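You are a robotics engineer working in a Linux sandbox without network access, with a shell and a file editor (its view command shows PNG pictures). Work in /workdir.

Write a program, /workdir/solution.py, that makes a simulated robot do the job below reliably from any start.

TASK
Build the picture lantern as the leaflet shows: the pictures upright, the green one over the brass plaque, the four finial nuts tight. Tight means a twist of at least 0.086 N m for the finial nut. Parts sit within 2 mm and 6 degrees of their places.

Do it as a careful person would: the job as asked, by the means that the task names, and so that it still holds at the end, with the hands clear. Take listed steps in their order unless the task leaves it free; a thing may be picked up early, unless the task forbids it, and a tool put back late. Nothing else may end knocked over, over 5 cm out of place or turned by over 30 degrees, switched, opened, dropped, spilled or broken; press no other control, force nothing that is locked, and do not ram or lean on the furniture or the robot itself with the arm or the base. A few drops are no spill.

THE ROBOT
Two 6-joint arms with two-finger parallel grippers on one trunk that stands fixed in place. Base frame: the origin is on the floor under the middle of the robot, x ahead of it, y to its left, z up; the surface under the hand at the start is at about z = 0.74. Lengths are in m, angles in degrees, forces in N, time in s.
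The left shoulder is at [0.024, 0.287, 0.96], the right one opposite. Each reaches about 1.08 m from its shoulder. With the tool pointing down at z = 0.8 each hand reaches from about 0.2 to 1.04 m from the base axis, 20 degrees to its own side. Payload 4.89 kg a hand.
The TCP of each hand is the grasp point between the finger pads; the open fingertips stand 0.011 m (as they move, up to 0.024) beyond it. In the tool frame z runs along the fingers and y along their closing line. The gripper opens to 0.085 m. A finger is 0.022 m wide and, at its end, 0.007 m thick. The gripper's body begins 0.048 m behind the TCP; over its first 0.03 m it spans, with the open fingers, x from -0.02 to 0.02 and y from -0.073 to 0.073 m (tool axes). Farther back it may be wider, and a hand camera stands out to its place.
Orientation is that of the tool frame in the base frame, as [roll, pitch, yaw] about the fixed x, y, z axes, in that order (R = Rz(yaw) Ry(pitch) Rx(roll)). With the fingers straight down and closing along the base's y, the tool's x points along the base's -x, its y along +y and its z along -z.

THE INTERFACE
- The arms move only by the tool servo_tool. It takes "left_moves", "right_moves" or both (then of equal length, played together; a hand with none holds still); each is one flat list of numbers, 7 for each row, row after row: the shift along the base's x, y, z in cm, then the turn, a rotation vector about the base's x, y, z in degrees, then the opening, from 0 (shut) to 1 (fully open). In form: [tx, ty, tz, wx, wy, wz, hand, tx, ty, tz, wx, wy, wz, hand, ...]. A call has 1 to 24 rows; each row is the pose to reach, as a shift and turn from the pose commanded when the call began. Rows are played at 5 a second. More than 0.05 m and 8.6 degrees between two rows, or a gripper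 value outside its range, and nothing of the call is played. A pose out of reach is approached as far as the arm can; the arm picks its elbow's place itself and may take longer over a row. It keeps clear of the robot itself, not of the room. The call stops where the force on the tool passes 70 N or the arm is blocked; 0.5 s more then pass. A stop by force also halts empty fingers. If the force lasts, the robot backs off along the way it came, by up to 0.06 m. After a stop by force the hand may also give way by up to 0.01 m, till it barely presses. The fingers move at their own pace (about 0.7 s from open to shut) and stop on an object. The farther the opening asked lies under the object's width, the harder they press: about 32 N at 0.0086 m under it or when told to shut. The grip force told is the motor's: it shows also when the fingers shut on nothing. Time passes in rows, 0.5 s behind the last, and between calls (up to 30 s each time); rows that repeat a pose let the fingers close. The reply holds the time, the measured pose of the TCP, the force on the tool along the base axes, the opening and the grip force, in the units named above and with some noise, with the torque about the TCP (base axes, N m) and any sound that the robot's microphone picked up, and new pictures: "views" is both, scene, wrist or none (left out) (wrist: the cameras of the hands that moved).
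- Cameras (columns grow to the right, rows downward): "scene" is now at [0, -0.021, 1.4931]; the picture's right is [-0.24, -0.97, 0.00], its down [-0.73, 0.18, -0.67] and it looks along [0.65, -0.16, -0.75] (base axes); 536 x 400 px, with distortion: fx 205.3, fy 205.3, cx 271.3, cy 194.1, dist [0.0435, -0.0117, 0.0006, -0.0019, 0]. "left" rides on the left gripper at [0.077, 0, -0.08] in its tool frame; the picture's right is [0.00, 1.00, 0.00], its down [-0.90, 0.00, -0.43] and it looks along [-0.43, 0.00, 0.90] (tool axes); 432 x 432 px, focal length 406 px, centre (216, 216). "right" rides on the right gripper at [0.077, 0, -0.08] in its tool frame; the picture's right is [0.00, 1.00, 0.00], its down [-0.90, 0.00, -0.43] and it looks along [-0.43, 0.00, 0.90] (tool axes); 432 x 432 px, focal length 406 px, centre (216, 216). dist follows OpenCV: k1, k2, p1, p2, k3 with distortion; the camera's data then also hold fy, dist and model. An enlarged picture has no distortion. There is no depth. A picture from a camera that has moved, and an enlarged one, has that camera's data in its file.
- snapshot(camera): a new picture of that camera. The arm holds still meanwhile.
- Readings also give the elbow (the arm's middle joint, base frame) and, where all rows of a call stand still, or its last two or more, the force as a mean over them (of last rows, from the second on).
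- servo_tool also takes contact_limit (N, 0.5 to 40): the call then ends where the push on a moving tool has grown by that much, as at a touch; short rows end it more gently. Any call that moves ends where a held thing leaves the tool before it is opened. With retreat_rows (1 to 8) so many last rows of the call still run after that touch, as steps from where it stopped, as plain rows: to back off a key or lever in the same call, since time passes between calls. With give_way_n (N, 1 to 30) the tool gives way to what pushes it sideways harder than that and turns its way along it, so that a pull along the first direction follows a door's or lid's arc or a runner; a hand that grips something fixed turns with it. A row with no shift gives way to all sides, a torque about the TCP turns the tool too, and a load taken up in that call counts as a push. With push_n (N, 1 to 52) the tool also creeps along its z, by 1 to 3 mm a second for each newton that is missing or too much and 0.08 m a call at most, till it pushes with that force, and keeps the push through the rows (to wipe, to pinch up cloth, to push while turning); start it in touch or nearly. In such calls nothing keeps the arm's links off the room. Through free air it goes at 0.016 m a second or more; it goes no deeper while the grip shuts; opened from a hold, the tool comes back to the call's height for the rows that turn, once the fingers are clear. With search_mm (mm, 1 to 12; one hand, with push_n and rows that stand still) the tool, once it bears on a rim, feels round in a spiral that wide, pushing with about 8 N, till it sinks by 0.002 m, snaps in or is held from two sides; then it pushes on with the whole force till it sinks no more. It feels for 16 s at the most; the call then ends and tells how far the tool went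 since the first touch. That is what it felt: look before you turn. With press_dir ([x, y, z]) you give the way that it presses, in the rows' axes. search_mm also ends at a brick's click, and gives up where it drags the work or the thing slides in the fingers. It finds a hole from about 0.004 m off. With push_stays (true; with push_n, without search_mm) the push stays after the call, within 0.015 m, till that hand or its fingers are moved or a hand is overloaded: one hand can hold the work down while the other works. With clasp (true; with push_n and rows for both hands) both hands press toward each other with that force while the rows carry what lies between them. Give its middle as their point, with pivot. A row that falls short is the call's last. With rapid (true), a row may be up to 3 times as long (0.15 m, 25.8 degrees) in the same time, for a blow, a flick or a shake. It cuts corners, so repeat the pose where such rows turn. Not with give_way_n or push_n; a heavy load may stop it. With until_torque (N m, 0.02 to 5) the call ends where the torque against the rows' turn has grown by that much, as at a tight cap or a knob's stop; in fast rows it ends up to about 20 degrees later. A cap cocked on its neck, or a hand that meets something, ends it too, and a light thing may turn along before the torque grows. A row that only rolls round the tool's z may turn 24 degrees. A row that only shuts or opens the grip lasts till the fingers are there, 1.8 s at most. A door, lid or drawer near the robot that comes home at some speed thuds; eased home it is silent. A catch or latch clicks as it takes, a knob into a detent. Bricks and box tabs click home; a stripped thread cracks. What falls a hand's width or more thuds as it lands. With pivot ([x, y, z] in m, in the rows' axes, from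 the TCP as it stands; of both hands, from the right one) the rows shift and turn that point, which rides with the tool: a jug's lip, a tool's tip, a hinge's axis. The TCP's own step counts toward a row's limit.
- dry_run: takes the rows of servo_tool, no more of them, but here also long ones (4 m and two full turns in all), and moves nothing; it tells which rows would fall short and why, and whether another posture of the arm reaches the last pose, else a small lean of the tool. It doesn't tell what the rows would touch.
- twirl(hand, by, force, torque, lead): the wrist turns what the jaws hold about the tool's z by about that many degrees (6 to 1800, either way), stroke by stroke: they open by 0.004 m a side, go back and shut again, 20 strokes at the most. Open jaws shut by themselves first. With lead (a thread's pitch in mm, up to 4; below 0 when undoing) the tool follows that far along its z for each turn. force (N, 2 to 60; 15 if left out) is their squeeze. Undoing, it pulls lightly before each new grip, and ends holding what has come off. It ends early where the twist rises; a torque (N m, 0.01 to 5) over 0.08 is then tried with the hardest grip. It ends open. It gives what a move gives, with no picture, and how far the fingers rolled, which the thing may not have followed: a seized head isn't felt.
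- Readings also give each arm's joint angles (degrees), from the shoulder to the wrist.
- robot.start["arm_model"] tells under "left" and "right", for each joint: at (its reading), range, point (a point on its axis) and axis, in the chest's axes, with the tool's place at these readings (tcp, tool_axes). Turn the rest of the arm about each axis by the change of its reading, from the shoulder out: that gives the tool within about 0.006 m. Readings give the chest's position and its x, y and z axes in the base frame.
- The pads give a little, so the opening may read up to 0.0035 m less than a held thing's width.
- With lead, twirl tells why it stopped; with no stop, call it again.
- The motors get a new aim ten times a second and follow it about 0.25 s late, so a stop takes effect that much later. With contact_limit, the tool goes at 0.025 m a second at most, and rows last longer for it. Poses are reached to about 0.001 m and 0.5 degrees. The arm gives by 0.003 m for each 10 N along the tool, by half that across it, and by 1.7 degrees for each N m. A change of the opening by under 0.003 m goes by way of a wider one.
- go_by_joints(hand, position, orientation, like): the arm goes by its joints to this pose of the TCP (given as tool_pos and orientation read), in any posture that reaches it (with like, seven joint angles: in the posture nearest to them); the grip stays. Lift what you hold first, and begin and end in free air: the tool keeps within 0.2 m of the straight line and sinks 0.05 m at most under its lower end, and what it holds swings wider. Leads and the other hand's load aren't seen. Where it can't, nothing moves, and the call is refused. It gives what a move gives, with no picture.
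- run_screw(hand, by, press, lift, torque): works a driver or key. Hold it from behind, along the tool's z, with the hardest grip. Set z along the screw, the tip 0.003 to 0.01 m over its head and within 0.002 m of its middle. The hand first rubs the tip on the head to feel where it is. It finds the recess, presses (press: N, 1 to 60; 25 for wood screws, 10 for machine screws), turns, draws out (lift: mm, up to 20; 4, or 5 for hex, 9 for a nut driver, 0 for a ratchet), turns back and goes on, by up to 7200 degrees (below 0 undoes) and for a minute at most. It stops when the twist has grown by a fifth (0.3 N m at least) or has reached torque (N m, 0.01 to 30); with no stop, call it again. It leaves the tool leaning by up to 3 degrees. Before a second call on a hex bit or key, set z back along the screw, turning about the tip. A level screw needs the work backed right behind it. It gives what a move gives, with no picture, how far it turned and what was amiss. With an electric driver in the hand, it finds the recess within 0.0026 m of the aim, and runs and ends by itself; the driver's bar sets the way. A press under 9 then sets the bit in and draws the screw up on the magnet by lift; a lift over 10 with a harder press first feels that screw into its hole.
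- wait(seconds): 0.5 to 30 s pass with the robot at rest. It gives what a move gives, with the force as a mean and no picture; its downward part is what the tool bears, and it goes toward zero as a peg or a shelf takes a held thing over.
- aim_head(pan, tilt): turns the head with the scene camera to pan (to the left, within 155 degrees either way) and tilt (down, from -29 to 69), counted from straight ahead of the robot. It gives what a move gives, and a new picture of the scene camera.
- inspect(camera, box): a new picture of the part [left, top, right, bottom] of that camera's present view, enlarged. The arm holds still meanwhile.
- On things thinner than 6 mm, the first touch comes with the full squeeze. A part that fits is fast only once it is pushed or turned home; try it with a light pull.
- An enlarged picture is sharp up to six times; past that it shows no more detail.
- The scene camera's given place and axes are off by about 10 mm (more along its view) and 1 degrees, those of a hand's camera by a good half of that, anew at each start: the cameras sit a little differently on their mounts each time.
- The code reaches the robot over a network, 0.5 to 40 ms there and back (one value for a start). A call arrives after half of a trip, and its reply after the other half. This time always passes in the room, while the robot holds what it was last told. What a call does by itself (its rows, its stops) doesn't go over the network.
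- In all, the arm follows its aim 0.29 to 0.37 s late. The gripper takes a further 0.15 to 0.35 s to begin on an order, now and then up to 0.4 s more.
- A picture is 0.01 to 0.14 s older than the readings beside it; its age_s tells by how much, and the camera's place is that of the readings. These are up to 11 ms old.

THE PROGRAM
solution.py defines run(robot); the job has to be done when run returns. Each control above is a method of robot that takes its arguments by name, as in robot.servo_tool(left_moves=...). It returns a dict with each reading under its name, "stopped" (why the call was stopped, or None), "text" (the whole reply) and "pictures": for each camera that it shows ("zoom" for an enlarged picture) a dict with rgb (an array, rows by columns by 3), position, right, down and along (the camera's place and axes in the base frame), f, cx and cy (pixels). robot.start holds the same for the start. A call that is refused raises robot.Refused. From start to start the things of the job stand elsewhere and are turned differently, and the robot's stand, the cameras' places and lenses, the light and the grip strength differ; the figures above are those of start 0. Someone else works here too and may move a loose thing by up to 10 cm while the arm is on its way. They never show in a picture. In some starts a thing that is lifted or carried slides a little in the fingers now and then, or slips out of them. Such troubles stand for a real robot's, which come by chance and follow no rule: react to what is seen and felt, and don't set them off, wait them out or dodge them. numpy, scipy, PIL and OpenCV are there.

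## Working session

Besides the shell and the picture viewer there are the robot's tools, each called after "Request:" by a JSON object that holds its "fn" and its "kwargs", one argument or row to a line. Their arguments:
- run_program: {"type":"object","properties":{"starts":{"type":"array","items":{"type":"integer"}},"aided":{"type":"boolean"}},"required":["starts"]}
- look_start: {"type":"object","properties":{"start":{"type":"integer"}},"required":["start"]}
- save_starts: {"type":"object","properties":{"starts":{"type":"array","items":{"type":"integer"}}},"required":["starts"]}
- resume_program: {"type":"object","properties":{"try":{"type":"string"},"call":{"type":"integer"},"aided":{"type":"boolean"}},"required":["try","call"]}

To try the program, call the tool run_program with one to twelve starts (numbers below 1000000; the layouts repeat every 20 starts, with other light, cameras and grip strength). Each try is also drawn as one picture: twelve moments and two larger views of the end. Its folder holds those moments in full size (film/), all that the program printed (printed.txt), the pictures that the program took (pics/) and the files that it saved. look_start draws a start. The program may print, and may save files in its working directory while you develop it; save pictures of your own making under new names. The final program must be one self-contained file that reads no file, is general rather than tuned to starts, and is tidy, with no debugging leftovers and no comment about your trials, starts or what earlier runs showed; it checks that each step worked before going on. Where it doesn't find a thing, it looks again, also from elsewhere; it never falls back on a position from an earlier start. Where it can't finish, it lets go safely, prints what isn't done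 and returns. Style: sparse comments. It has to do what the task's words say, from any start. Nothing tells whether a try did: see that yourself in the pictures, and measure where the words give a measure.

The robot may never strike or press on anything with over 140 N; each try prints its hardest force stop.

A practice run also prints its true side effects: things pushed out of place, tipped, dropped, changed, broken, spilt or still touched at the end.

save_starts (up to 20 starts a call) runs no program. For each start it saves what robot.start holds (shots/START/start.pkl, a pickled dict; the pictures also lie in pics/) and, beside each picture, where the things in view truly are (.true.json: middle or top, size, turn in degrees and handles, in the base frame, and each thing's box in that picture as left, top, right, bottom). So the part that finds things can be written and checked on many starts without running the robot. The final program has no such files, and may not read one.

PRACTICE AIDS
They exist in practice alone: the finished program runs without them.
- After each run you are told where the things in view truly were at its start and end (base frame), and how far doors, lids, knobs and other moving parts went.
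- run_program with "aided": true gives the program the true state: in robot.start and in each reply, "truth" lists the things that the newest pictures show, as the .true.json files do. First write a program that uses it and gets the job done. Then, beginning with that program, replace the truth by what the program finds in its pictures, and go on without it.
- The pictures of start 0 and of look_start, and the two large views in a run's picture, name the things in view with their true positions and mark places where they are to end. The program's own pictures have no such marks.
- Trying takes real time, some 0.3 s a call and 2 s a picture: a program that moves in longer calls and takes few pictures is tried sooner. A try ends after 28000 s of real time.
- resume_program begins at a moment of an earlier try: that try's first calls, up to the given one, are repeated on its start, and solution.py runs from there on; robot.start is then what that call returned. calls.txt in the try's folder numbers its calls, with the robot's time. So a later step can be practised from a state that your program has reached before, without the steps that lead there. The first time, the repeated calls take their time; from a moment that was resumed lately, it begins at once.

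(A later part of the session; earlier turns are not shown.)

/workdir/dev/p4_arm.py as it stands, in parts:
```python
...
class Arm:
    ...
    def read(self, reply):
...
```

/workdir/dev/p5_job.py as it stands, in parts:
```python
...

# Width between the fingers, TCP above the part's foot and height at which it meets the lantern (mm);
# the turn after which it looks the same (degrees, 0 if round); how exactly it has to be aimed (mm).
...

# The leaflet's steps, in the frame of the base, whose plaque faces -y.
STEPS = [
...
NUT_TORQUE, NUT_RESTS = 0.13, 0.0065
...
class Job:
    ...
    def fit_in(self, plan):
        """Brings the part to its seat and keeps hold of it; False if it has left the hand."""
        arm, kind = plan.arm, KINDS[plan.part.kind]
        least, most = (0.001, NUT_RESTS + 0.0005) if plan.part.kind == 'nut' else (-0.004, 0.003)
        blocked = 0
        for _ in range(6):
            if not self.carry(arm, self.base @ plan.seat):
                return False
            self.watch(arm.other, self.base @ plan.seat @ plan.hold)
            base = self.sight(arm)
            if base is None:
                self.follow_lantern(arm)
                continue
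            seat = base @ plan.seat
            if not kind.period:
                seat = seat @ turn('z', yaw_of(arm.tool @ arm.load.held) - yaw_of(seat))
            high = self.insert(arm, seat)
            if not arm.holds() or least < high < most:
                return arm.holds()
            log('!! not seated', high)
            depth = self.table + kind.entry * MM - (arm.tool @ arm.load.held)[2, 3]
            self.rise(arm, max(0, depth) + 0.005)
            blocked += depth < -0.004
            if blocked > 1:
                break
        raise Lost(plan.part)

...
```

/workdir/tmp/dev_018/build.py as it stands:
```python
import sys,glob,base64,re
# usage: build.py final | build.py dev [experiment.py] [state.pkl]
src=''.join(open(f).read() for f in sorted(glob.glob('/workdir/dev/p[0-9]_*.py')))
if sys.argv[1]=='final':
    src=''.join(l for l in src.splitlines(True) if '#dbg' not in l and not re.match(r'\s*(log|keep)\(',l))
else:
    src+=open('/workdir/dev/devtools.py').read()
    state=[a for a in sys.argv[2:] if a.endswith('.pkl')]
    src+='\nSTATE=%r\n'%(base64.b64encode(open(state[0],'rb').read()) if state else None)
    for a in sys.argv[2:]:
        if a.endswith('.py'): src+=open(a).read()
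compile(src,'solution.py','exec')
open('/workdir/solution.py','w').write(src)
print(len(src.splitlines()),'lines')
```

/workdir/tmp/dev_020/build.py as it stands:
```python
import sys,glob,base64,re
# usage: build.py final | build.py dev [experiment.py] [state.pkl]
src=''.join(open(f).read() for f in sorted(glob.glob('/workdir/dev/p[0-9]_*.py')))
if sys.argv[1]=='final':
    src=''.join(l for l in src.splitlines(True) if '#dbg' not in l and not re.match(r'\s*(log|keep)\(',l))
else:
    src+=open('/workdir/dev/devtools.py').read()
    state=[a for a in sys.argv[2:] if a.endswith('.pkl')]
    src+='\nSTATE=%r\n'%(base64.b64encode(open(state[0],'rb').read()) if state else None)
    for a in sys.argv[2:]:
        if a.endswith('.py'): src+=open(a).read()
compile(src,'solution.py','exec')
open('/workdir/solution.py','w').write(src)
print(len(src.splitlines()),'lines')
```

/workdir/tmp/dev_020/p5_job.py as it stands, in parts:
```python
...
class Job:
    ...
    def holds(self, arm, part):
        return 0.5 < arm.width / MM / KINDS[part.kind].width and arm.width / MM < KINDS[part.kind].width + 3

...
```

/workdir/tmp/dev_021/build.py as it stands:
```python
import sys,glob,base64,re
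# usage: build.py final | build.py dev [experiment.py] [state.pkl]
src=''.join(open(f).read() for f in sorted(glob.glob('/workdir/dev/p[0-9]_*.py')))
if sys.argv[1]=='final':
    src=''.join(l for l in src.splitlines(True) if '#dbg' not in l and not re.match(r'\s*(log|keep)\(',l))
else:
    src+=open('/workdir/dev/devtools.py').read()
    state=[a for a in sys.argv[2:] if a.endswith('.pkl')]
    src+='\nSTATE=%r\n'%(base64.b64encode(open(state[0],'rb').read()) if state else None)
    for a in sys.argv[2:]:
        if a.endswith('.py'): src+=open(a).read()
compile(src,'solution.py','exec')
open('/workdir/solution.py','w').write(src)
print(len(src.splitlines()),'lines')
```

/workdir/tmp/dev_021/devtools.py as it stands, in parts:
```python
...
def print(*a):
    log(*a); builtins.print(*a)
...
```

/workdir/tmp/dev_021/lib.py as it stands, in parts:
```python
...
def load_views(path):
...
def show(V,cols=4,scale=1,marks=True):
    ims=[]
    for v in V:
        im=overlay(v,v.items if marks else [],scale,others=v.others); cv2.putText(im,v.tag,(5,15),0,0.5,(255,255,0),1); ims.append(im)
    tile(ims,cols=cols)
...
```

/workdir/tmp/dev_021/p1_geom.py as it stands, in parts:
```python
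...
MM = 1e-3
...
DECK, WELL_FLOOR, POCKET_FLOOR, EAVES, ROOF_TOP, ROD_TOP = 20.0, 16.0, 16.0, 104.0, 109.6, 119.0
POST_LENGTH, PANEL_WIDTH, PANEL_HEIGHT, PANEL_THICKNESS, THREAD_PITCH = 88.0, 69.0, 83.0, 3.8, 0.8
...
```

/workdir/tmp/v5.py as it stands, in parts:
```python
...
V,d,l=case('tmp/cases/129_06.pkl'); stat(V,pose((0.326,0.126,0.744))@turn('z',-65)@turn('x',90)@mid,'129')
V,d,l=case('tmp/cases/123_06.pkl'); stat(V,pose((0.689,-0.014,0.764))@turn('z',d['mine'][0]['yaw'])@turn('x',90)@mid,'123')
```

```bash
cd /workdir; n=$(grep -n 'PLAN roof' runs/024_start137/log.txt | head -1 | cut -d: -f1); tail -n +$n runs/024_start137/log.txt | cut -c1-400 | head -90; grep -h -A12 'PLAN roof' runs/0[12]*/log.txt | grep -E 'touch \[|wiggled' | cut -c1-120
```

```text
PLAN roof  right cost 0.48 headings -34 -31 lean 0 call 592 1139.2
   spot roof [ 0.72 -0.41  0.19] mm [0. 0. 0.] deg 0.84 475
   settle [0.41] miss [-0.174 -0.372  0.421] angle 0.28
   spot roof [ 0.15 -0.01  0.23] mm [0.   0.   0.02] deg 0.79 429
   gripped 0.0179 [-1.21 -0.29  5.92] [-0.02  0.46 -2.88] mm [-0.2   0.   -0.03] deg
   base by right [ 0.03  0.1  -0.02] mm [ 0.05  0.02 -0.01] deg 0.86 190 fine [-0.01 -0.04 -0.02] mm [ 0. -0.  0.] deg 0.98 15
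   base by left [-0.25 -0.07  0.06] mm [-0.04  0.03  0.23] deg 0.75 1194 fine [ 0.21 -0.11 -0.03] mm [ 0.    0.   -0.23] deg 0.71 168
   held change [-0.17  0.13 -2.87] mm [ 0.2  -0.34  0.3 ] deg 0.78 631
   settle [0.29] miss [-0.129 -0.254 -0.233] angle 0.2
   [608] servo_tool: stopped in row 15 (right hand): touch
   touch [-0.45  0.26 -0.32] mm [-0.05 -0.07 -0.02] deg [-0.4 -0.4  0.4]
   face right -30.900000000000013 15 + 15 0 0
   base by right [-0.17  0.38 -0.84] mm [ 0.   -0.03 -0.19] deg 0.65 510 fine [ 0.03 -0.03  0.07] mm [0.   0.   0.17] deg 0.59 135
   base by left [-0.06  0.1  -0.16] mm [0.04 0.02 0.16] deg 0.8 914 fine [ 0.13 -0.05  0.01] mm [-0.   -0.   -0.16] deg 0.75 172
   placed [-0.65  0.28  0.39] mm [ 0.    0.12 -0.  ] deg 0.7 690
FAULT sits badly roof
!! sits badly
== saved built10 at call 613 time 1178.2
PLAN roof  left cost 0.46 headings -31 -31 lean 0 call 613 1178.2
   spot roof [ 0.25 -0.79 -1.35] mm [ 0.   -0.   -0.03] deg 0.83 459
   settle [0.07] miss [-0.07   0.009  0.068] angle 0.32
   spot roof [ 0.14  0.66 -0.24] mm [-0.   -0.   -0.02] deg 0.83 423
   gripped 0.018 [-0.44  0.57  3.32] [-0.1   0.11 -2.13] mm [-0.18 -0.2   0.24] deg
   base by left [ 0.19 -0.43  0.22] mm [ 0.1  -0.    0.02] deg 0.75 195 fine [ 0.03  0.04 -0.02] mm [ 0.    0.   -0.02] deg 0.98 15
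   base by right [ 0.54 -0.83  0.63] mm [ 0.07 -0.19  0.01] deg 0.5 924 fine [ 0.03  0.34 -0.09] mm [-0.    0.    0.16] deg 0.63 158
   held change [ 0.19  0.4  -2.8 ] mm [-0.14  0.06  0.11] deg 0.81 673
   settle [0.12] miss [ 0.118 -0.021  0.353] angle 0.21
   [629] servo_tool: stopped in row 13 (left hand): touch
   touch [-0.2   0.25  1.15] mm [ 0.26 -0.11  0.17] deg [0.1 0.7 1.1]
   wiggled [0.1  0.54 1.24] mm [ 0.26 -0.11  0.07] deg [-0.9 -0.5 -0.3]
   base by left [-0.17 -0.11  0.41] mm [0.06 0.07 0.09] deg 0.78 485 fine [-0.06  0.14 -0.11] mm [ 0.   -0.   -0.01] deg 0.77 138
   base by right [ 0.3  -0.07  0.78] mm [0.05 0.04 0.05] deg 0.62 628 fine [-0.14  0.04 -0.13] mm [0.   0.   0.05] deg 0.72 180
   placed [0.01 0.97 1.4 ] mm [ 1.64 -0.01 -0.14] deg 0.7 751
   base by left [-0.    0.22 -0.07] mm [ 0.08  0.06 -0.09] deg 0.73 676 fine [-0.08  0.01 -0.07] mm [0.   0.01 0.06] deg 0.77 170
   base by right [ 0.49 -0.07  0.81] mm [ 0.05  0.06 -0.01] deg 0.6 630 fine [-0.13  0.04 -0.13] mm [0.   0.   0.03] deg 0.71 180
   placed [0.   0.89 1.5 ] mm [ 1.62 -0.01 -0.1 ] deg 0.73 715
   base by left [ 0.2  -0.69  0.52] mm [ 0.07 -0.1  -0.18] deg 0.73 685 fine [ 0.13  0.17 -0.13] mm [0.01 0.   0.17] deg 0.73 171
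   base by right [ 0.56 -0.29  0.74] mm [ 0.05  0.05 -0.01] deg 0.63 630 fine [-0.12  0.03 -0.13] mm [0.   0.   0.06] deg 0.78 180
   placed [0.15 0.81 1.27] mm [ 1.55  0.07 -0.16] deg 0.68 708
== saved built11 at call 641 time 1225.1
PLAN nut  left cost 2.68 headings 0 -31 lean 0 call 641 1225.1
   spot nut [-0.2  -0.15  0.18] mm [-0.  0. -0.] deg 0.63 152
   settle [0.19] miss [0.17  0.091 0.358] angle 0.25
   spot nut [-0.34  0.25  0.21] mm [ 0.  0. -0.] deg 0.56 208
   gripped 0.0179 [ 0.04  0.17 -0.18] [-0.23  0.01 -0.14] mm [-0.1   0.1   0.12] deg
   [650] servo_tool: stopped in row 7 (left hand): the held thing left the tool; the commanded pose is now the measured one
!! travel left stopped in row 7 (left hand): the held thing left the tool; the commanded pose is now the measured one [143.3  422.42   3.45] mm [  0.03   0.16 -27.6 ] deg to [665.38 -26.49 929.16] mm [179.9  -0.1 149.3] deg call 650
!! LOST nut call 652
TRUTH base [0.651, 0.029, 0.799] y-121 t0; light [0.651, 0.028, 0.774] y178 t0; tube [0.652, 0.029, 0.79] y-45 t0; post [0.596, 0.014, 0.8] y-120 t0; post [0.637, 0.083, 0.8] y-31 t0; post [0.665, -0.026, 0.802] y-28 t0; post [0.706, 0.043, 0.802] y-119 t1; green panel [0.617, 0.049, 0.801] y60 t0; yellow panel [0.631, -0.006, 0.801] y-31 t0; orange panel [0.686, 0.008, 0.801] y59 t0; blue panel [
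find lantern [0.65, 0.65, 0.65, 0.65, 0.26, 0.25, 0.25, 0.26, 0.24, 0.24, 0.24, 0.25, 0.15, 0.15, 0.16, 0.16, 0.65]
STOCK 7 base [651.97  28.05 740.02] mm [   0.     0.  -120.7] deg leaflet 0.66 [1.028 0.023]; rack 0.68 [0.675 0.233]; board 0.74 [ 0.757 -0.238]; nut 0.75 [0.798 0.14 ]; nut 0.74 [0.583 0.277]; nut 0.70 [0.765 0.451]; nut 0.68 [0.782 0.098]
   examine nut tilt 0 [0.765 0.451 0.752] 0.7 -> 0.84 [772.2  450.35 749.28] mm [ 89.9    0.47 -90.51] deg
      upright 0.22 [764.4  452.03 739.81] mm [   0.     -0.   -155.36] deg
== saved lost681 at call 681 time 1311.1
PLAN nut  left cost 2.69 headings -0 -31 lean 0 call 681 1311.1
   spot nut [ 0.34 -0.59  0.14] mm [-0. -0. -0.] deg 0.63 151
   settle [0.23] miss [-0.228  0.032 -0.121] angle 0.26
   spot nut [-0.09 -0.38  0.27] mm [-0. -0. -0.] deg 0.53 208
   gripped 0.0177 [-0.02 -0.05  0.03] [-0.23 -0.13 -0.22] mm [ 0.1  -0.1   0.03] deg
   base by left [0.18 0.69 1.96] mm [ 0.17 -0.02 -0.11] deg 0.63 423 fine [-0.08  0.23 -0.01] mm [-0.   -0.   -0.01] deg 0.37 35
   base by right [ 1.19 -0.27  1.77] mm [ 0.1  -0.13  0.19] deg 0.54 895 fine [-0.02 -0.01 -0.2 ] mm [-0.    0.    0.02] deg 0.66 152
   held change [ 0.16  0.24 -0.57] mm [-0.01 -0.    0.03] deg 0.88 38
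   settle [0.2] miss [ 0.013 -0.201  0.11 ] angle 0.18
   [697] servo_tool: stopped in row 5 (left hand): touch
   touch [ 0.26 -0.01  2.31] mm [-0.06 -0.09 -0.  ] deg [ 0.   0.1 -0.3]
   [698] twirl: fingers rolled: 1050.0 | strokes: 7
   twirl 1800 [665.  -26.9 879.4] mm [180.    0.1  -0.6] deg 0.0275 [-0.04  0.13 -0.06] [0.03 0.   0.  ] 1414.2
   [699] twirl: fingers rolled: 147.0 | strokes: 3 | stopped: the twist at the wrist rose to the torque asked for
   twirl 1800 [665.2 -27.1 879.1] mm [-179.9    0.3   77.1] deg 0.0275 [-0.32 -0.08 -0.04] [-0.01  0.   -0.02] 1439.4
   base by left [ 1.51 -0.98  1.5 ] mm [0.   0.15 0.2 ] deg 0.66 765 fine [-1.31 -0.47 -0.34] mm [ 0.   -0.01  0.09] deg 0.52 140
   base by right [ 0.87 -1.09  2.28] mm [0.01 0.11 0.26] deg 0.56 1027 fine [ 0.57  0.02 -0.48] mm [-0.    0.01  0.12] deg 0.7 191
   placed [-0.37 -0.32  1.54] mm [ 0.12 -0.39 -0.14] deg 0.78 96
   base by left [ 0.14 -0.35  2.91] mm [-0.1   0.28 -0.24] deg 0.67 1021 fine [-0.11 -0.41 -0.14] mm [-0.   -0.01  0.12] deg 0.55 166
   base by right [0.75 0.39 2.26] mm [ 0.03  0.09 -0.01] deg 0.56 1029 fine [ 0.58  0.   -0.49] mm [-0.01  0.01  0.09] deg 0.72 191
   placed [-0.76 -0.32  1.06] mm [ 0.21 -0.74 -0.11] deg 0.72 94
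FAULT sits badly nut
!! sits badly
== saved built11 at call 707 time 1450.2
PLAN nut  left cost 3.62 headings 30 59 lean 0 call 707 1450.2
   face right 62 30 + -15 0 0
   spot nut [ 0.58 -0.08  0.16] mm [ 0. -0. -0.] deg 0.64 160
   settle [0.65, 0.2] miss [-0.06  -0.195 -0.036] angle 0.23
   spot nut [ 0.21  0.33 -0.14] mm [ 0.  0. -0.] deg 0.59 210
   gripped 0.0181 [ 0.07 -0.1  -0.06] [-0.22 -0.13  0.46] mm [0.1  0.2  0.05] deg
   face right 62 30 + -15 0 0
   base by left [0.56 1.05 1.54] mm [0.01 0.1  0.35] deg 0.62 773 fine [-0.1  -0.01 -0.14] mm [-0.01 -0.   -0.18] deg 0.55 143
   base by right [2.02 0.99 2.48] mm [ 0.11 -0.16 -0.12] deg 0.53 906 fine [ 0.2  -0.03 -0.16] mm [0.   0.   0.13] deg 0.55 129
   held change [-0.25  0.13 -0.65] mm [-0.01  0.01  0.04] deg 0.67 78
   [721] servo_tool: stopped in row 4 (left hand): touch
!! not seated 0.023954130005984453
   touch [ 0.14  0.11 -0.36] mm [0.05 0.04 0.29] deg [1.1 0.4 0.9]
   touch [-0.6   0.08 -0.39] mm [-0.07  0.    0.27] deg [-0.2  0.7  0.6]
   touch [ 0.43 -0.13 -0.33] mm [-0.05  0.    0.12] deg [ 0.3 -0.3  1.3]
   touch [ 0.27 -0.5  -0.3 ] mm [ 0.05 -0.17 -0.07] deg [ 0.4 -0.2  0.1]
   touch [ 0.14  0.07 -0.08] mm [ 0.03  0.19 -0.22] deg [-1.2 -0.2  0.7]
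   touch [ 0.48 -0.06 -0.2 ] mm [-0.09 -0.05  0.08] deg [1.  0.1 1. ]
   touch [-0.59  0.14 -0.18] mm [-0.1   0.19 -0.05] deg [ 0.2 -0.2  0.9]
   touch [-0.18  0.37 -0.36] mm [ 0.18 -0.01 -0.08] deg [-0.2  0.4  0.3]
   touch [0.22 0.3  0.05] mm [-0.08 -0.1   0.1 ] deg [-0.6 -0.4  0.6]
   touch [ 0.23  0.11 -0.65] mm [-0.06 -0.11 -0.19] deg [ 0.  -0.3  0.9]
   touch [ 0.16  0.08 -0.86] mm [-0.03  0.09  0.08] deg [-0.7 -0.1 -0.1]
   touch [-0.45  0.26 -0.32] mm [-0.05 -0.07 -0.02] deg [-0.4 -0.4  0.4]
   touch [-0.2   0.25  1.15] mm [ 0.26 -0.11  0.17] deg [0.1 0.7 1.1]
   wiggled [0.1  0.54 1.24] mm [ 0.26 -0.11  0.07] deg [-0.9 -0.5 -0.3]
   touch [-0.41 -0.32 -0.1 ] mm [-0.02  0.01  0.03] deg [0.  0.1 0.3]
   touch [ 0.08 -0.54 -0.59] mm [-0.02 -0.01 -0.06] deg [0.3 0.4 0.6]
   touch [ 0.04 -0.17  0.1 ] mm [ 0.03  0.04 -0.13] deg [-0.3  0.2  0.6]
   touch [-0.29  0.46 -0.42] mm [ 0.08 -0.12  0.17] deg [0.7 0.2 0.6]
   touch [-0.37  0.28 -0.06] mm [-0.02  0.09 -0.13] deg [-0.8  0.1  0.6]
   touch [ 0.12 -0.14 -0.24] mm [ 0.01  0.17 -0.03] deg [ 0.  -0.4  0.5]
   touch [ 0.37  0.19 -0.24] mm [-0.16 -0.1   0.24] deg [-0.4  0.1 -0.3]
   touch [ 0.11 -0.1  -0.3 ] mm [ 0.16  0.03 -0.07] deg [ 0.2 -0.2  0.2]
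   touch [-0.28  0.41 -0.33] mm [-0.09 -0.06  0.08] deg [-0.5 -0.1  0.5]
   touch [ 0.34 -0.24  1.25] mm [-0.4  -0.23  0.01] deg [ 0.6 -1.   1. ]
   wiggled [0.05 0.71 1.45] mm [-0.4  -0.23  0.01] deg [-0.1  0.7  2.5]
   touch [ 0.31  0.42 -0.09] mm [ 0.08 -0.03 -0.18] deg [-0.6 -0.6  0.4]
   touch [-0.17 -0.3  -0.7 ] mm [ 0.17  0.18 -0.19] deg [ 0.3 -0.4  0. ]
```

```bash
cd /workdir; n=$(grep -n 'PLAN blue' runs/025_start140/log.txt | head -1 | cut -d: -f1); tail -n +$n runs/025_start140/log.txt | cut -c1-700 | head -100; grep -c 'not seated' runs/0[12]*/log.txt | grep -v ':0'
```

```text
PLAN blue panel  left cost 3.84 headings -1 -85 lean 0 call 308 610.5
   spot blue panel [-0.99  0.72 -0.08] mm [-0.11  0.    0.17] deg 0.94 132
   settle [0.6] miss [-0.167  0.573 -0.472] angle 0.08
   spot blue panel [-0.24  0.36 -0.05] mm [ 0.09  0.   -0.05] deg 0.87 154
   gripped 0.0037 [-0.01  0.02  0.03] [-0.18  0.05 -0.06] mm [ 0.07 -0.   -0.03] deg
   base by left [ 0.22 -0.25 -0.2 ] mm [-0.02  0.06 -0.01] deg 0.75 806 fine [-0.13 -0.08 -0.01] mm [ 0.   -0.01 -0.02] deg 0.9 139
   base by right [ 0.55  0.64 -0.83] mm [ 0.04  0.02 -0.05] deg 0.71 1209 fine [-0.14 -0.01  0.04] mm [ 0.  0. -0.] deg 0.82 175
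   held change [-0.    0.06  2.76] mm [-0.4  -0.66 -0.1 ] deg 0.81 210
   settle [0.19] miss [ 0.036 -0.186  0.054] angle 0.19
   [325] servo_tool: stopped in row 12 (left hand): touch
   touch [0.67 0.12 3.03] mm [-0.18 -0.14 -0.03] deg [ 0.   0.4 -0.7]
   wiggled [0.95 0.39 3.03] mm [-0.18 -0.04 -0.03] deg [ 0.2 -0.9  0.4]
!! not seated 0.0030327813382253765
   base by left [ 0.07 -0.12 -0.15] mm [0.   0.08 0.09] deg 0.73 824 fine [-0.16  0.   -0.  ] mm [-0.   -0.01 -0.09] deg 0.89 137
   base by right [ 0.26  0.79 -0.59] mm [ 0.02  0.   -0.16] deg 0.71 1220 fine [-0.05 -0.02  0.03] mm [0.  0.  0.1] deg 0.78 178
   held change [0.15 0.01 0.41] mm [-0.04 -0.2   0.1 ] deg 0.82 208
   settle [0.51, 0.02] miss [-0.005  0.016 -0.26 ] angle 0.28
   [335] servo_tool: stopped in row 11 (left hand): touch
   touch [0.07 0.75 3.27] mm [-0.   -0.25 -0.02] deg [ 1.  -0.4  0. ]
   wiggled [0.4  0.97 3.27] mm [-0.1  -0.25 -0.02] deg [-0.2  0.6  3.4]
!! not seated 0.0032749404489198497
   base by left [ 0.19  0.12 -0.35] mm [0.02 0.07 0.06] deg 0.72 779 fine [-0.15 -0.05 -0.02] mm [ 0.   -0.01 -0.05] deg 0.9 142
   base by right [ 0.42  1.   -0.63] mm [ 0.03  0.01 -0.05] deg 0.72 1215 fine [-0.1  -0.02  0.03] mm [ 0.   -0.    0.02] deg 0.8 181
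   held change [ 0.07 -0.01  0.19] mm [-0.01 -0.06  0.  ] deg 0.81 208
   settle [0.46, 0.58, 0.05] miss [ 0.051 -0.019 -0.362] angle 0.25
   [346] servo_tool: stopped in row 11 (left hand): touch
   touch [0.26 0.58 4.09] mm [ 0.28  0.07 -0.04] deg [ 1.1 -0.3  0.5]
   wiggled [0.59 0.81 4.09] mm [ 0.18  0.07 -0.04] deg [ 1.8 -0.1  0.2]
!! not seated 0.004084574883369441
   base by left [0.34 0.21 0.04] mm [-0.03  0.05  0.03] deg 0.73 774 fine [-0.14 -0.07  0.01] mm [ 0.   -0.01 -0.06] deg 0.9 144
   base by right [ 0.37  0.86 -0.61] mm [0.05 0.02 0.04] deg 0.7 1219 fine [-0.11  0.01  0.02] mm [-0.   -0.   -0.06] deg 0.79 178
   held change [-0.3  -0.   -0.15] mm [ 0.04  0.17 -0.1 ] deg 0.81 208
   settle [0.48, 0.4] miss [ 0.04  -0.394 -0.301] angle 0.19
   [356] servo_tool: stopped in row 11 (left hand): touch
   touch [-0.09  0.68  3.33] mm [ 0.1  -0.21 -0.11] deg [ 0.1 -0.4  0.7]
   wiggled [-0.21  0.93  3.43] mm [ 0.   -0.11 -0.01] deg [-1.7 -0.3 -0.1]
!! not seated 0.003428635346046538
   base by left [ 0.03 -0.04 -0.21] mm [-0.04  0.05  0.07] deg 0.72 786 fine [-0.14 -0.08 -0.01] mm [ 0.   -0.01 -0.03] deg 0.87 140
   base by right [ 0.18  0.73 -0.54] mm [0.05 0.   0.09] deg 0.7 1221 fine [-0.1   0.01  0.01] mm [-0.   -0.   -0.03] deg 0.79 177
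   held change [0.02 0.03 0.12] mm [-0.01 -0.08  0.06] deg 0.81 209
   settle [0.57] miss [ 0.009  0.565 -0.219] angle 0.23
   [365] servo_tool: stopped in row 11 (left hand): touch
   touch [0.67 0.65 3.71] mm [ 0.09 -0.29 -0.09] deg [ 0.5 -1.5  0.6]
   wiggled [0.64 0.84 3.71] mm [ 0.09 -0.19 -0.09] deg [-1.1 -0.7 -0.2]
!! not seated 0.0037162687599801014
   base by left [0.13 0.13 0.06] mm [-0.02  0.05  0.02] deg 0.74 790 fine [-0.16 -0.05  0.  ] mm [ 0.   -0.01 -0.02] deg 0.92 142
   base by right [ 0.25  0.76 -0.53] mm [0.05 0.02 0.04] deg 0.71 1223 fine [-0.1   0.01  0.02] mm [-0.   -0.   -0.01] deg 0.8 178
   held change [-0.06  0.01 -0.08] mm [ 0.02  0.05 -0.01] deg 0.81 208
   settle [0.5, 0.07] miss [ 0.068 -0.024  0.26 ] angle 0.21
   [375] servo_tool: stopped in row 12 (left hand): touch
   touch [-0.14  0.46  3.15] mm [ 0.1  -0.26 -0.1 ] deg [0.8 0.3 0.5]
   wiggled [-0.12  0.75  3.15] mm [ 0.1  -0.26 -0.1 ] deg [ 0.  -0.3  1.5]
!! not seated 0.00315642473192157
!! LOST blue panel call 377
TRUTH base [0.697, -0.138, 0.799] y5 t0; light [0.697, -0.137, 0.774] y137 t0; tube [0.697, -0.137, 0.79] y-137 t0; post [0.74, -0.173, 0.8] y-85 t0; post [0.733, -0.094, 0.8] y-175 t0; post [0.66, -0.181, 0.8] y-86 t0; post [0.654, -0.1, 0.8] y-175 t0; green panel [0.747, 0.137, 0.786] y0 t2; yellow panel [0.747, 0.241, 0.786] y0 t2; orange panel [0.746, 0.085, 0.786] y0 t2; blue panel [0.657, -0.14, 0.887] y-85 t1; roof [0.66, -0.456, 0.76] y75 t0; nut [0.569, -0.103, 0.752] y-179 t0; nut [0.823, 0.057, 0.752] y150 t0; nut [0.605, 0.112, 0.752] y136 t0; board [0.792, -0.356, 0.755] y-104 t0
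   [382] servo_tool: stopped in row 14 (left hand): touch
find lantern [0.66, 0.66, 0.67, 0.67, 0.11, 0.11, 0.12, 0.12, 0.36, 0.38, 0.33, 0.33, 0.29, 0.3, 0.29, 0.28, 0.67]
STOCK 12 base [ 697.49 -137.51  740.15] mm [0.  0.  4.7] deg leaflet 0.70 [ 1.02  -0.025]; roof 0.63 [ 0.661 -0.456]; rack 0.69 [0.746 0.164]; yellow panel 0.74 [0.748 0.243]; blue panel 0.64 [0.749 0.19 ]; green panel 0.89 [0.748 0.137]; orange panel 0.76 [0.747 0.085]; board 0.85 [ 0.792 -0.357]; nut 0.74 [0.551 0.244]; nut 0.69 [0.823 0.056]; nut 0.69 [0.606 0.112]; nut 0.64 [ 0.57  -0.104]
== saved lost404 at call 404 time 826.4
PLAN blue panel  left cost 5.74 headings -0 -85 lean 14 call 404 826.4
   spot blue panel [ 1.26 -0.4  -0.04] mm [ 0.22  0.   -0.39] deg 0.88 137
   settle [0.47] miss [-0.26   0.397 -0.386] angle 0.18
   spot blue panel [ 0.32  0.02 -0.07] mm [-0.05 -0.   -0.12] deg 0.87 155
   gripped 0.0037 [-0.13 -0.49 -0.1 ] [ 0.05 -0.2   0.09] mm [-0.08 -0.   -0.18] deg
   base by left [-0.22  0.09 -0.05] mm [-0.08  0.03  0.01] deg 0.73 803 fine [-0.17 -0.13  0.  ] mm [ 0.01 -0.01  0.02] deg 0.87 134
   base by right [-0.34  0.96 -0.42] mm [0.04 0.03 0.05] deg 0.69 1216 fine [-0.11 -0.    0.01] mm [-0.   -0.   -0.08] deg 0.79 178
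   held change [-0.59 -0.27  2.09] mm [0.2  1.08 0.11] deg 0.81 232
   settle [0.31, 0.21, 0.33, 0.41, 0.53, 0.61, 0.4, 0.11] miss [-0.114  0.011 -0.11 ] angle 0.2
   [428] servo_tool: stopped in row 12 (left hand): touch
   touch [-0.21 -0.63  2.96] mm [-0.07  0.2   0.16] deg [-0.6  0.3 -0.2]
   wiggled [-0.62 -0.66  2.95] mm [0.02 0.2  0.14] deg [-0.5 -0.7  0.2]
   base by left [ 0.03  0.11 -0.29] mm [-0.15 -0.04 -0.08] deg 0.72 1305 fine [-0.24 -0.04  0.11] mm [0.02 0.   0.03] deg 0.81 189
   base by right [ 0.03  0.95 -0.32] mm [0.12 0.05 0.15] deg 0.65 1528 fine [-0.05 -0.01  0.04] mm [-0.   -0.   -0.14] deg 0.83 237
   placed [0.   0.58 0.01] mm [-0.13  0.19  0.07] deg 0.96 105
FAULT sits badly blue panel
!! sits badly
== saved built6 at call 434 time 892.7
PLAN blue panel  right cost 7.86 headings -85 -85 lean 0 call 434 892.7
   spot blue panel [-1.06 -0.04 -0.02] mm [ 0.07  0.   -0.06] deg 0.99 149
   settle [0.66, 0.25] miss [ 0.246 -0.066 -0.248] angle 0.1
   spot blue panel [-0.45  0.02 -0.05] mm [-0.04 -0.   -0.05] deg 0.97 131
   gripped 0.0037 [ 0.15 -0.06  0.21] [ 0.09 -0.18 -0.46] mm [ 0.05 -0.09 -0.01] deg
   base by right [ 0.15  0.05 -0.3 ] mm [-0.03  0.03  0.09] deg 0.68 832 fine [-0.11 -0.07 -0.07] mm [-0.   -0.01 -0.02] deg 0.85 147
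   base by left [0.1  0.55 0.32] mm [-0.02 -0.07  0.22] deg 0.79 1226 fine [ 0.02 -0.16  0.03] mm [ 0.    0.   -0.18] deg 0.65 171
   held change [ 1.81  0.07 -0.98] mm [ 0.06 -0.63  0.01] deg 0.75 211
   settle [0.77, 0.3] miss [ 0.031 -0.301  0.006] angle 0.23
   [453] servo_tool: stopped in row 14 (right hand): touch
   touch [0.16 0.07 1.24] mm [ 0.22 -0.12 -0.05] deg [-0.2 -1.   1.5]
   wiggled [ 0.29 -0.16  1.34] mm [ 0.22 -0.02 -0.05] deg [ 0.5 -0.4  0.7]
   face right -85.30087265443585 15 + -15 0 0
   base by right [ 0.1   0.06 -0.46] mm [-0.11 -0.05 -0.14] deg 0.66 1342 fine [0.01 0.03 0.16] mm [ 0.01 -0.01  0.07] deg 0.83 215
   base by left [-0.31  1.18  0.93] mm [-0.03 -0.11 -0.02] deg 0.77 1692 fine [ 0.14 -0.47 -0.11] mm [ 0.01 -0.   -0.01] deg 0.74 243
   placed [ 0.   -0.23  0.32] mm [ 0.13  0.09 -0.1 ] deg 0.99 91
== saved built7 at call 459 time 940.9
PLAN orange panel  left cost 3.03 headings -0 5 lean 0 call 459 940.9
   make way left
   spot orange panel [ 0.29 -1.33 -0.07] mm [-0.68 -0.   -0.13] deg 0.95 133
   settle [0.44] miss [ 0.434  0.086 -0.253] angle 0.41
   spot orange panel [-0.18 -0.04  0.05] mm [ 0.09  0.   -0.03] deg 0.91 155
   gripped 0.0037 [-0.14  0.39  0.17] [-0.46 -0.19  0.35] mm [0.07 0.29 0.18] deg
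runs/020_start111/log.txt:3
runs/020_start119/log.txt:1
runs/022_start134/log.txt:1
runs/024_start136/log.txt:1
runs/024_start137/log.txt:96
runs/024_start138/log.txt:35
runs/024_start139/log.txt:96
runs/025_start140/log.txt:6
```

```bash
cd /workdir; cat > tmp/v2.py <<'E'
exec(open('dev/lib.py').read())
V=[v for v in load_views('runs/025_start140/views.pkl') if v.tag=='sight panel']
print([(v.d['n'],v.d['arm']) for v in V])
show(V[:2]+V[12:14],cols=2,scale=2)
E
python3 tmp/v2.py; for f in runs/0{18,20,22,24,25}*/log.txt; do awk '/^PLAN/{p=$2" "$3} /held change/{ if(p ~ /panel/) h=$0} /touch \[/{ if(p ~ /panel/) {gsub(/[\[\]]/," ",h); split(h,a," "); s=$0; gsub(/[\[\]]/," ",s); split(s,b," "); printf "%s dz=%s score=%s touch=%s\n", substr(p,1,3), a[5], a[12], b[4]}}' $f; done | sort | awk '{printf "%s; ", $0} END{print ""}' | cut -c1-5000
```

```text
[(320, 'left'), (320, 'right'), (330, 'left'), (330, 'right'), (340, 'left'), (340, 'right'), (351, 'left'), (351, 'right'), (361, 'left'), (361, 'right'), (370, 'left'), (370, 'right'), (416, 'left'), (416, 'right'), (448, 'right'), (448, 'left'), (473, 'left'), (473, 'right'), (501, 'left'), (501, 'right'), (523, 'left'), (523, 'right'), (545, 'right'), (545, 'left')]
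blu dz=-0.08 score=208 touch=3.15; blu dz=-0.15 score=208 touch=3.33; blu dz=-0.45 score=174 touch=0.05; blu dz=-0.98 score=211 touch=1.24; blu dz=-1.08 score=214 touch=1.28; blu dz=-1.08 score=241 touch=1.18; blu dz=-1.18 score=233 touch=0.97; blu dz=-1.2 score=222 touch=1.17; blu dz=-2.05 score=160 touch=0.4; blu dz=-2.08 score=231 touch=0.4; blu dz=-5.44 score=212 touch=1.85; blu dz=0. score=274 touch=0.46; blu dz=0.1 score=231 touch=0.75; blu dz=0.12 score=209 touch=3.71; blu dz=0.14 score=222 touch=0.79; blu dz=0.19 score=208 touch=4.09; blu dz=0.2 score=232 touch=0.72; blu dz=0.23 score=237 touch=0.51; blu dz=0.27 score=239 touch=0.81; blu dz=0.41 score=208 touch=3.27; blu dz=0.42 score=220 touch=0.87; blu dz=0.43 score=228 touch=0.9; blu dz=0.53 score=199 touch=0.98; blu dz=0.53 score=245 touch=0.61; blu dz=0.55 score=275 touch=0.85; blu dz=0.58 score=225 touch=0.66; blu dz=0.64 score=214 touch=1.15; blu dz=0.65 score=244 touch=1.01; blu dz=1. score=237 touch=1.05; blu dz=1.23 score=274 touch=1.18; blu dz=2.09 score=232 touch=2.96; blu dz=2.76 score=210 touch=3.03; gre dz=-0.04 score=255 touch=-0.23; gre dz=-0.15 score=217 touch=0.6; gre dz=-0.23 score=213 touch=0.56; gre dz=-0.42 score=251 touch=0.67; gre dz=-0.51 score=245 touch=1.21; gre dz=-0.63 score=211 touch=0.19; gre dz=-0.73 score=230 touch=0.28; gre dz=-0.9 score=240 touch=0.6; gre dz=-1.05 score=214 touch=1.21; gre dz=-1.38 score=249 touch=0.03; gre dz=-1.38 score=249 touch=83.73; gre dz=-1.63 score=215 touch=-0.2; gre dz=-1.63 score=216 touch=1.12; gre dz=0.06 score=264 touch=0.02; gre dz=0.22 score=253 touch=-0.17; gre dz=0.29 score=209 touch=0.16; gre dz=0.53 score=235 touch=0.1; gre dz=0.59 score=218 touch=0.61; gre dz=0.59 score=219 touch=0.16; gre dz=0.64 score=205 touch=-0.26; gre dz=0.7 score=234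 touch=1.11; gre dz=0.9 score=217 touch=0.6; gre dz=1.09 score=232 touch=0.93; gre dz=1.09 score=267 touch=1.01; gre dz=1.12 score=235 touch=0.46; gre dz=1.2 score=227 touch=1.23; gre dz=1.62 score=213 touch=81.79; ora dz=-0.12 score=206 touch=0.07; ora dz=-0.27 score=181 touch=-0.4; ora dz=-0.38 score=174 touch=-0.04; ora dz=-2.67 score=220 touch=1.57; ora dz=-3.12 score=294 touch=1.06; ora dz=0.18 score=203 touch=0.53; ora dz=0.22 score=224 touch=0.55; ora dz=0.33 score=203 touch=81.15; ora dz=0.43 score=165 touch=0.2; ora dz=0.51 score=240 touch=0.66; ora dz=0.63 score=224 touch=1.22; ora dz=0.73 score=215 touch=2.14; ora dz=0.73 score=215 touch=81.54; ora dz=0.78 score=214 touch=1.16; ora dz=0.85 score=213 touch=1.49; ora dz=1.14 score=185 touch=0.74; ora dz=1.2 score=232 touch=1.68; ora dz=1.22 score=227 touch=1.41; ora dz=1.28 score=210 touch=1.73; ora dz=1.45 score=228 touch=0.93; yel dz=-0.05 score=236 touch=0.26; yel dz=-0.13 score=167 touch=-0.12; yel dz=-0.15 score=264 touch=-0.26; yel dz=-2.65 score=281 touch=0.37; yel dz=0.04 score=263 touch=0.51; yel dz=0.35 score=218 touch=0.36; yel dz=0.45 score=279 touch=0.09; yel dz=0.49 score=282 touch=0.2; yel dz=0.62 score=260 touch=0.22; yel dz=0.75 score=250 touch=0.83; yel dz=0.8 score=246 touch=1.01; yel dz=0.87 score=230 touch=1.13; yel dz=1. score=231 touch=1.06; yel dz=1.22 score=255 touch=1.25; yel dz=1.26 score=166 touch=0.81; yel dz=1.29 score=216 touch=1.54; yel dz=1.51 score=230 touch=1.52; yel dz=1.64 score=231 touch=1.75; 
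```

View /workdir/tmp/a.png

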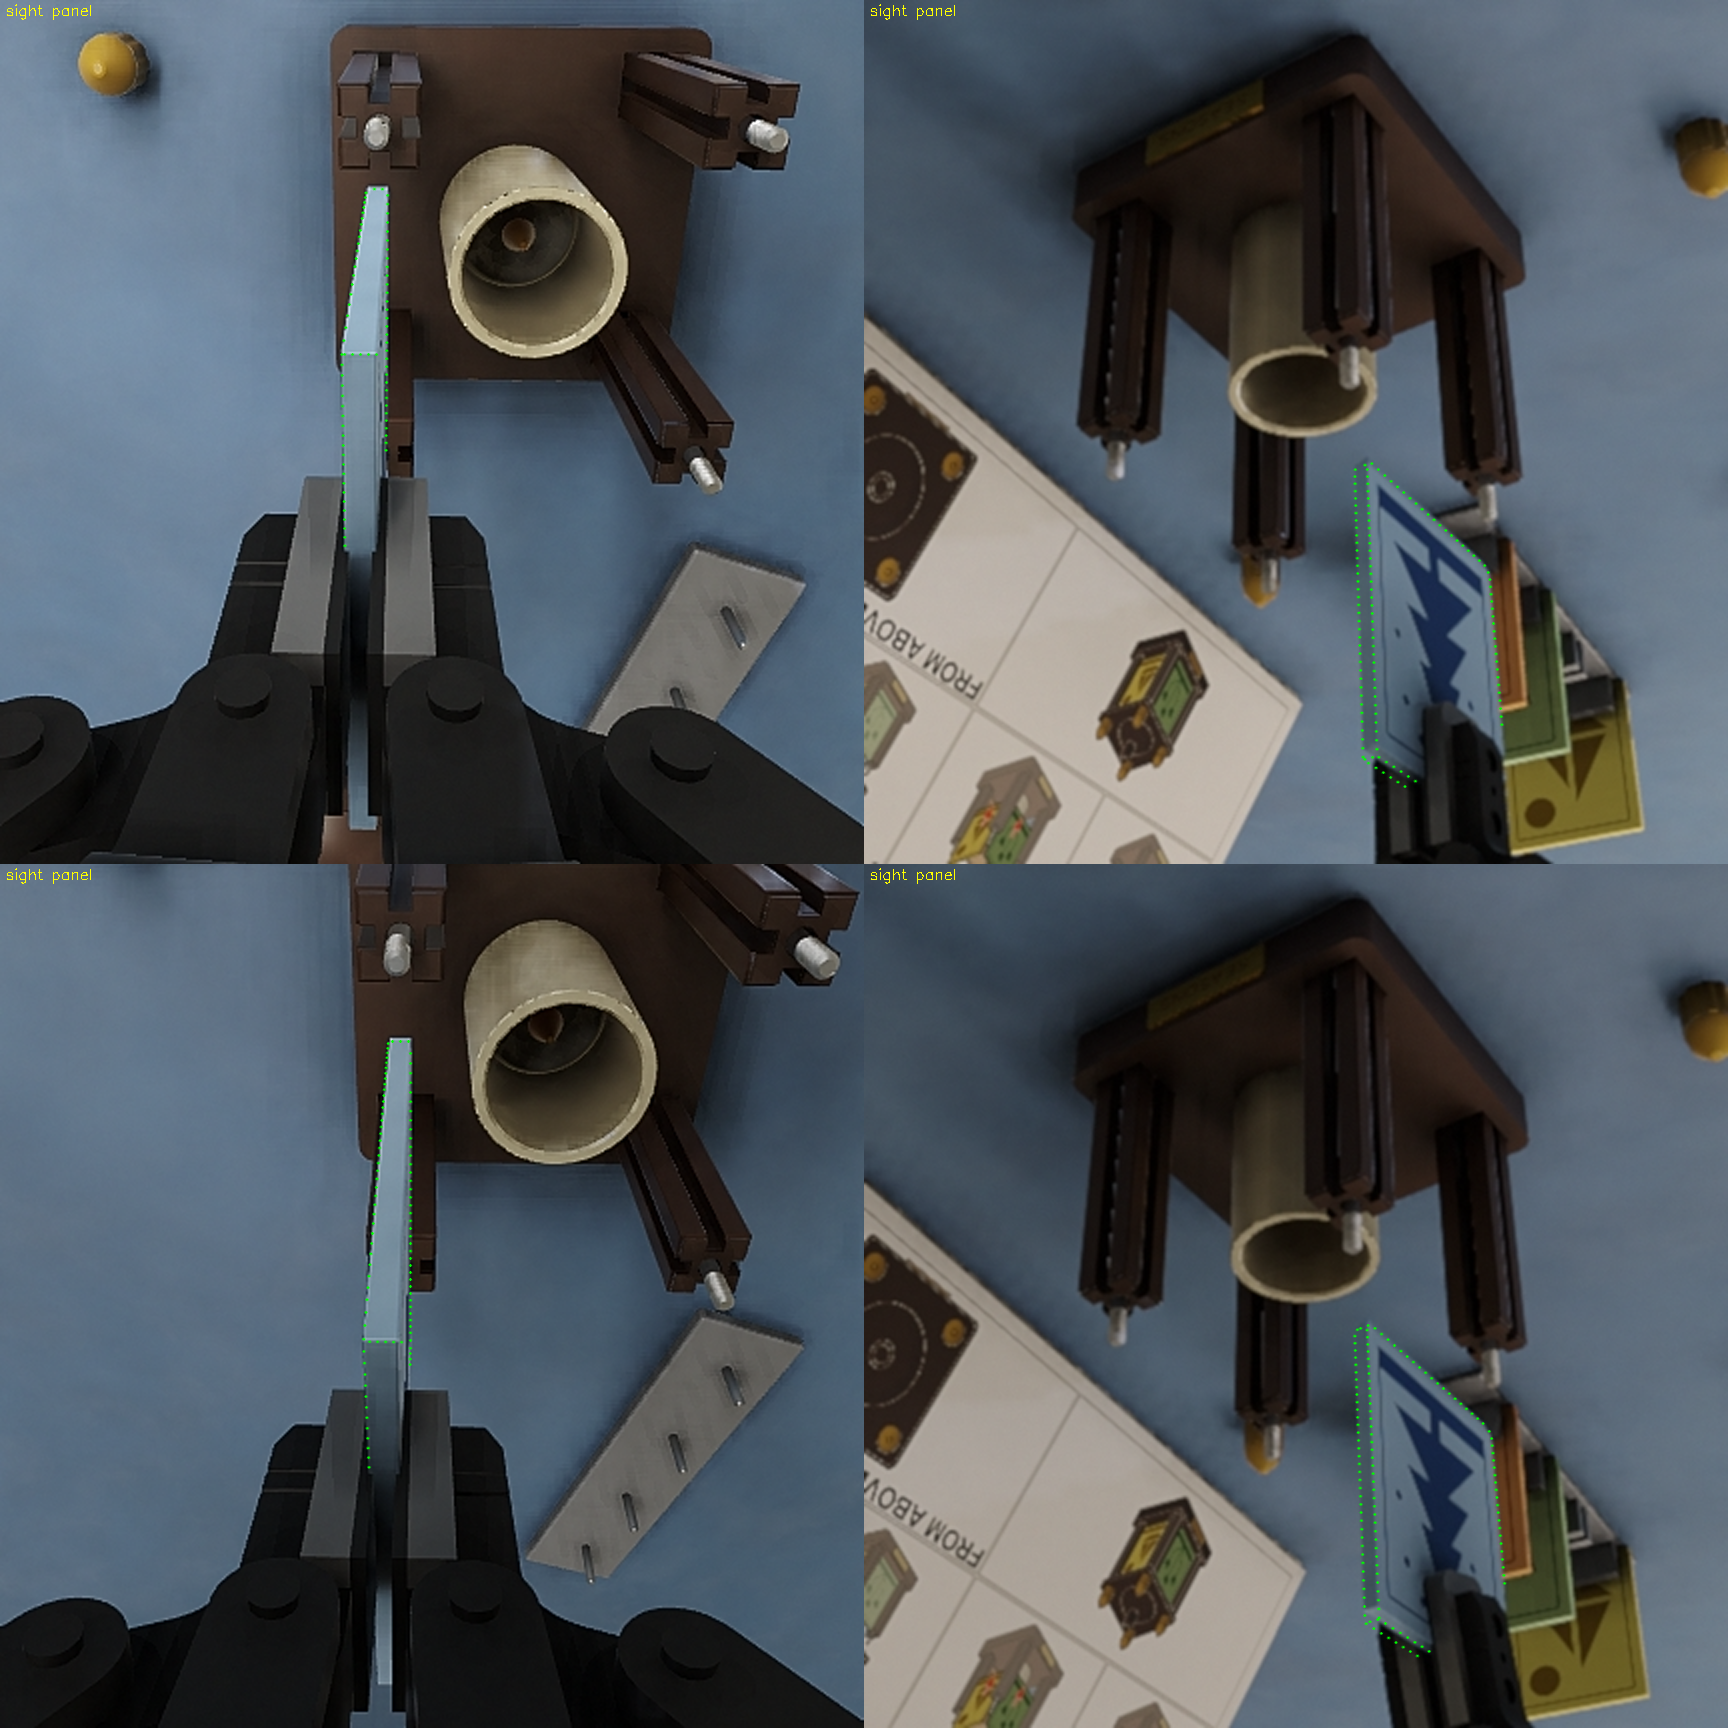

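```bash
cd /workdir; cp -r dev tmp/dev_025; python3 - <<'E'
p='dev/p5_job.py'; s=open(p).read()
old=s[s.index("# Width between the fingers"):s.index("# The leaflet's steps")]
new='''# In mm: width between the fingers, TCP above the part's foot, height at which it meets the lantern, how exactly it
# has to be aimed, and how far over its seat it may seem to stop. Period: the turn after which it looks the same.
Kind = namedtuple('Kind', 'width grip entry aim stops period')
KINDS = {
    'light': Kind(37.8, 29, DECK, 0.4, (-4, 3), 0),
    'tube': Kind(46, 56, WELL_FLOOR + 17.2, 0.5, (-4, 4), 0),
    'post': Kind(17.9, 84, ROD_TOP, 0.35, (-4, 3), 90),
    'panel': Kind(PANEL_THICKNESS, 87, EAVES, 0.2, (-7, 8), 180),
    'roof': Kind(18, 41, ROD_TOP, 0.35, (-4, 3), 90),
    'nut': Kind(17.8, 27, ROD_TOP, 0.35, (1, 7), 0),
}

'''
s=s.replace(old,new)
s=s.replace("""        least, most = (0.001, NUT_RESTS + 0.0005) if plan.part.kind == 'nut' else (-0.004, 0.003)
""","")
s=s.replace("if not arm.holds() or least < high < most:","if not arm.holds() or kind.stops[0] < high / MM < kind.stops[1]:")
open(p,'w').write(s)
E
python3 dev/build.py dev; cat tmp/layouts.txt | head -30; for k in light tube post roof nut; do echo -n "$k: "; for f in runs/0{18,20,22,24,25}*/log.txt; do awk -v k=$k '/^PLAN/{p=$2} /touch \[|wiggled/{ if(p==k) {s=$0; gsub(/[\[\]]/," ",s); split(s,b," "); printf "%s ", b[4]}}' $f; done | tr ' ' '\n' | sort -g | awk '{a[NR]=$1} END{for(i=1;i<=5;i++) printf "%s ",a[i]; printf "... %s ... ", a[int(NR/2)]; for(i=NR-14;i<=NR;i++) printf "%s ",a[i]; print "n=" NR}'; done
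```

```text
1793 lines
== 0 [0.5399, 0.1506, 1.0396] [0.6054, -0.3319, 0.9898] [-13.7, 48.3]
    lantern base [0.696, -0.139, 0.799] [0.112, 0.114, 0.119] 6.0 0 [0.74, 0.859]
    battery tea light [0.736, -0.007, 0.758] [0.038, 0.038, 0.036] 159.0 0 [0.74, 0.776]
    diffuser tube [0.695, -0.279, 0.77] [0.046, 0.046, 0.06] -143.0 0 [0.74, 0.8]
    corner post [0.809, -0.29, 0.792] [0.018, 0.018, 0.088] -104.0 0 [0.748, 0.836]
    corner post [0.798, -0.334, 0.792] [0.018, 0.018, 0.088] -104.0 0 [0.748, 0.836]
    corner post [0.787, -0.378, 0.792] [0.018, 0.018, 0.088] -104.0 0 [0.748, 0.836]
    corner post [0.776, -0.421, 0.792] [0.018, 0.018, 0.088] -104.0 0 [0.748, 0.836]
    spring panel [0.747, 0.137, 0.786] [0.069, 0.004, 0.083] 0.0 2 [0.745, 0.828]
    summer panel [0.747, 0.241, 0.786] [0.069, 0.004, 0.083] 0.0 2 [0.745, 0.828]
    autumn panel [0.746, 0.085, 0.786] [0.069, 0.004, 0.083] 0.0 2 [0.745, 0.828]
    winter panel [0.747, 0.192, 0.786] [0.069, 0.004, 0.083] 0.0 2 [0.745, 0.828]
    lantern roof [0.66, -0.456, 0.76] [0.108, 0.108, 0.04] 75.0 0 [0.74, 0.78]
    finial nut [0.823, 0.057, 0.752] [0.018, 0.018, 0.025] 150.0 0 [0.74, 0.765]
    finial nut [0.55, 0.245, 0.752] [0.018, 0.018, 0.025] 144.0 0 [0.74, 0.765]
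    finial nut [0.605, 0.112, 0.752] [0.018, 0.018, 0.025] 136.0 0 [0.74, 0.765]
    peg board [0.792, -0.356, 0.755] [0.18, 0.05, 0.03] -104.0 0 [0.74, 0.77]
== 1 [0.546, 0.1271, 1.0059] [0.6883, -0.3786, 1.0446] [-7.6, 50.7]
    lantern base [0.501, 0.025, 0.799] [0.112, 0.114, 0.119] 18.0 0 [0.74, 0.859]
    battery tea light [0.514, -0.212, 0.758] [0.038, 0.038, 0.036] -57.0 0 [0.74, 0.776]
    diffuser tube [0.667, -0.215, 0.77] [0.046, 0.046, 0.06] -124.0 0 [0.74, 0.8]
    corner post [0.727, -0.298, 0.792] [0.018, 0.018, 0.088] -80.0 0 [0.748, 0.836]
    corner post [0.735, -0.342, 0.792] [0.018, 0.018, 0.088] -80.0 0 [0.748, 0.836]
    corner post [0.743, -0.386, 0.792] [0.018, 0.018, 0.088] -80.0 0 [0.748, 0.836]
    corner post [0.751, -0.431, 0.792] [0.018, 0.018, 0.088] -80.0 0 [0.748, 0.836]
    spring panel [0.558, 0.204, 0.786] [0.069, 0.004, 0.083] 7.0 2 [0.745, 0.828]
    summer panel [0.545, 0.307, 0.786] [0.069, 0.004, 0.083] 7.0 2 [0.745, 0.828]
    autumn panel [0.565, 0.152, 0.786] [0.069, 0.004, 0.083] 7.0 2 [0.745, 0.828]
    winter panel [0.551, 0.258, 0.786] [0.069, 0.004, 0.083] 7.0 2 [0.745, 0.828]
    lantern roof [0.599, -0.396, 0.76] [0.108, 0.108, 0.04] -13.0 0 [0.74, 0.78]
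light: -0.34 -0.25 -0.14 -0.11 -0.11 ... 0.11 ... 0.15 0.16 0.17 0.18 0.18 0.24 0.25 0.27 0.34 0.35 0.35 0.37 2.75 3.02 3.06 n=34
tube: -0.84 -0.75 -0.64 -0.62 -0.59 ... -0.38 ... -0.38 -0.37 -0.36 -0.35 -0.32 -0.26 -0.25 -0.24 -0.21 -0.17 -0.15 -0.11 -0.09 -0.03 0.08 n=30
post: -1.21 -0.91 -0.91 -0.9 -0.9 ... 0.3 ... 2.73 2.8 2.82 2.85 2.85 2.85 2.91 2.99 2.99 3.38 3.38 4.04 4.04 96.96 102.65 n=200
roof: -0.86 -0.7 -0.65 -0.59 -0.42 ... -0.3 ... -0.3 -0.24 -0.24 -0.2 -0.18 -0.1 -0.09 -0.08 -0.06 0.05 0.1 1.15 1.24 1.25 1.45 n=27
nut: 2.25 2.31 3.06 3.53 3.58 ... 4.71 ... 8.05 14.2 14.2 15.18 15.18 15.5 15.6 15.9 16.01 18.37 18.47 19.54 19.55 20.33 20.43 n=85
```

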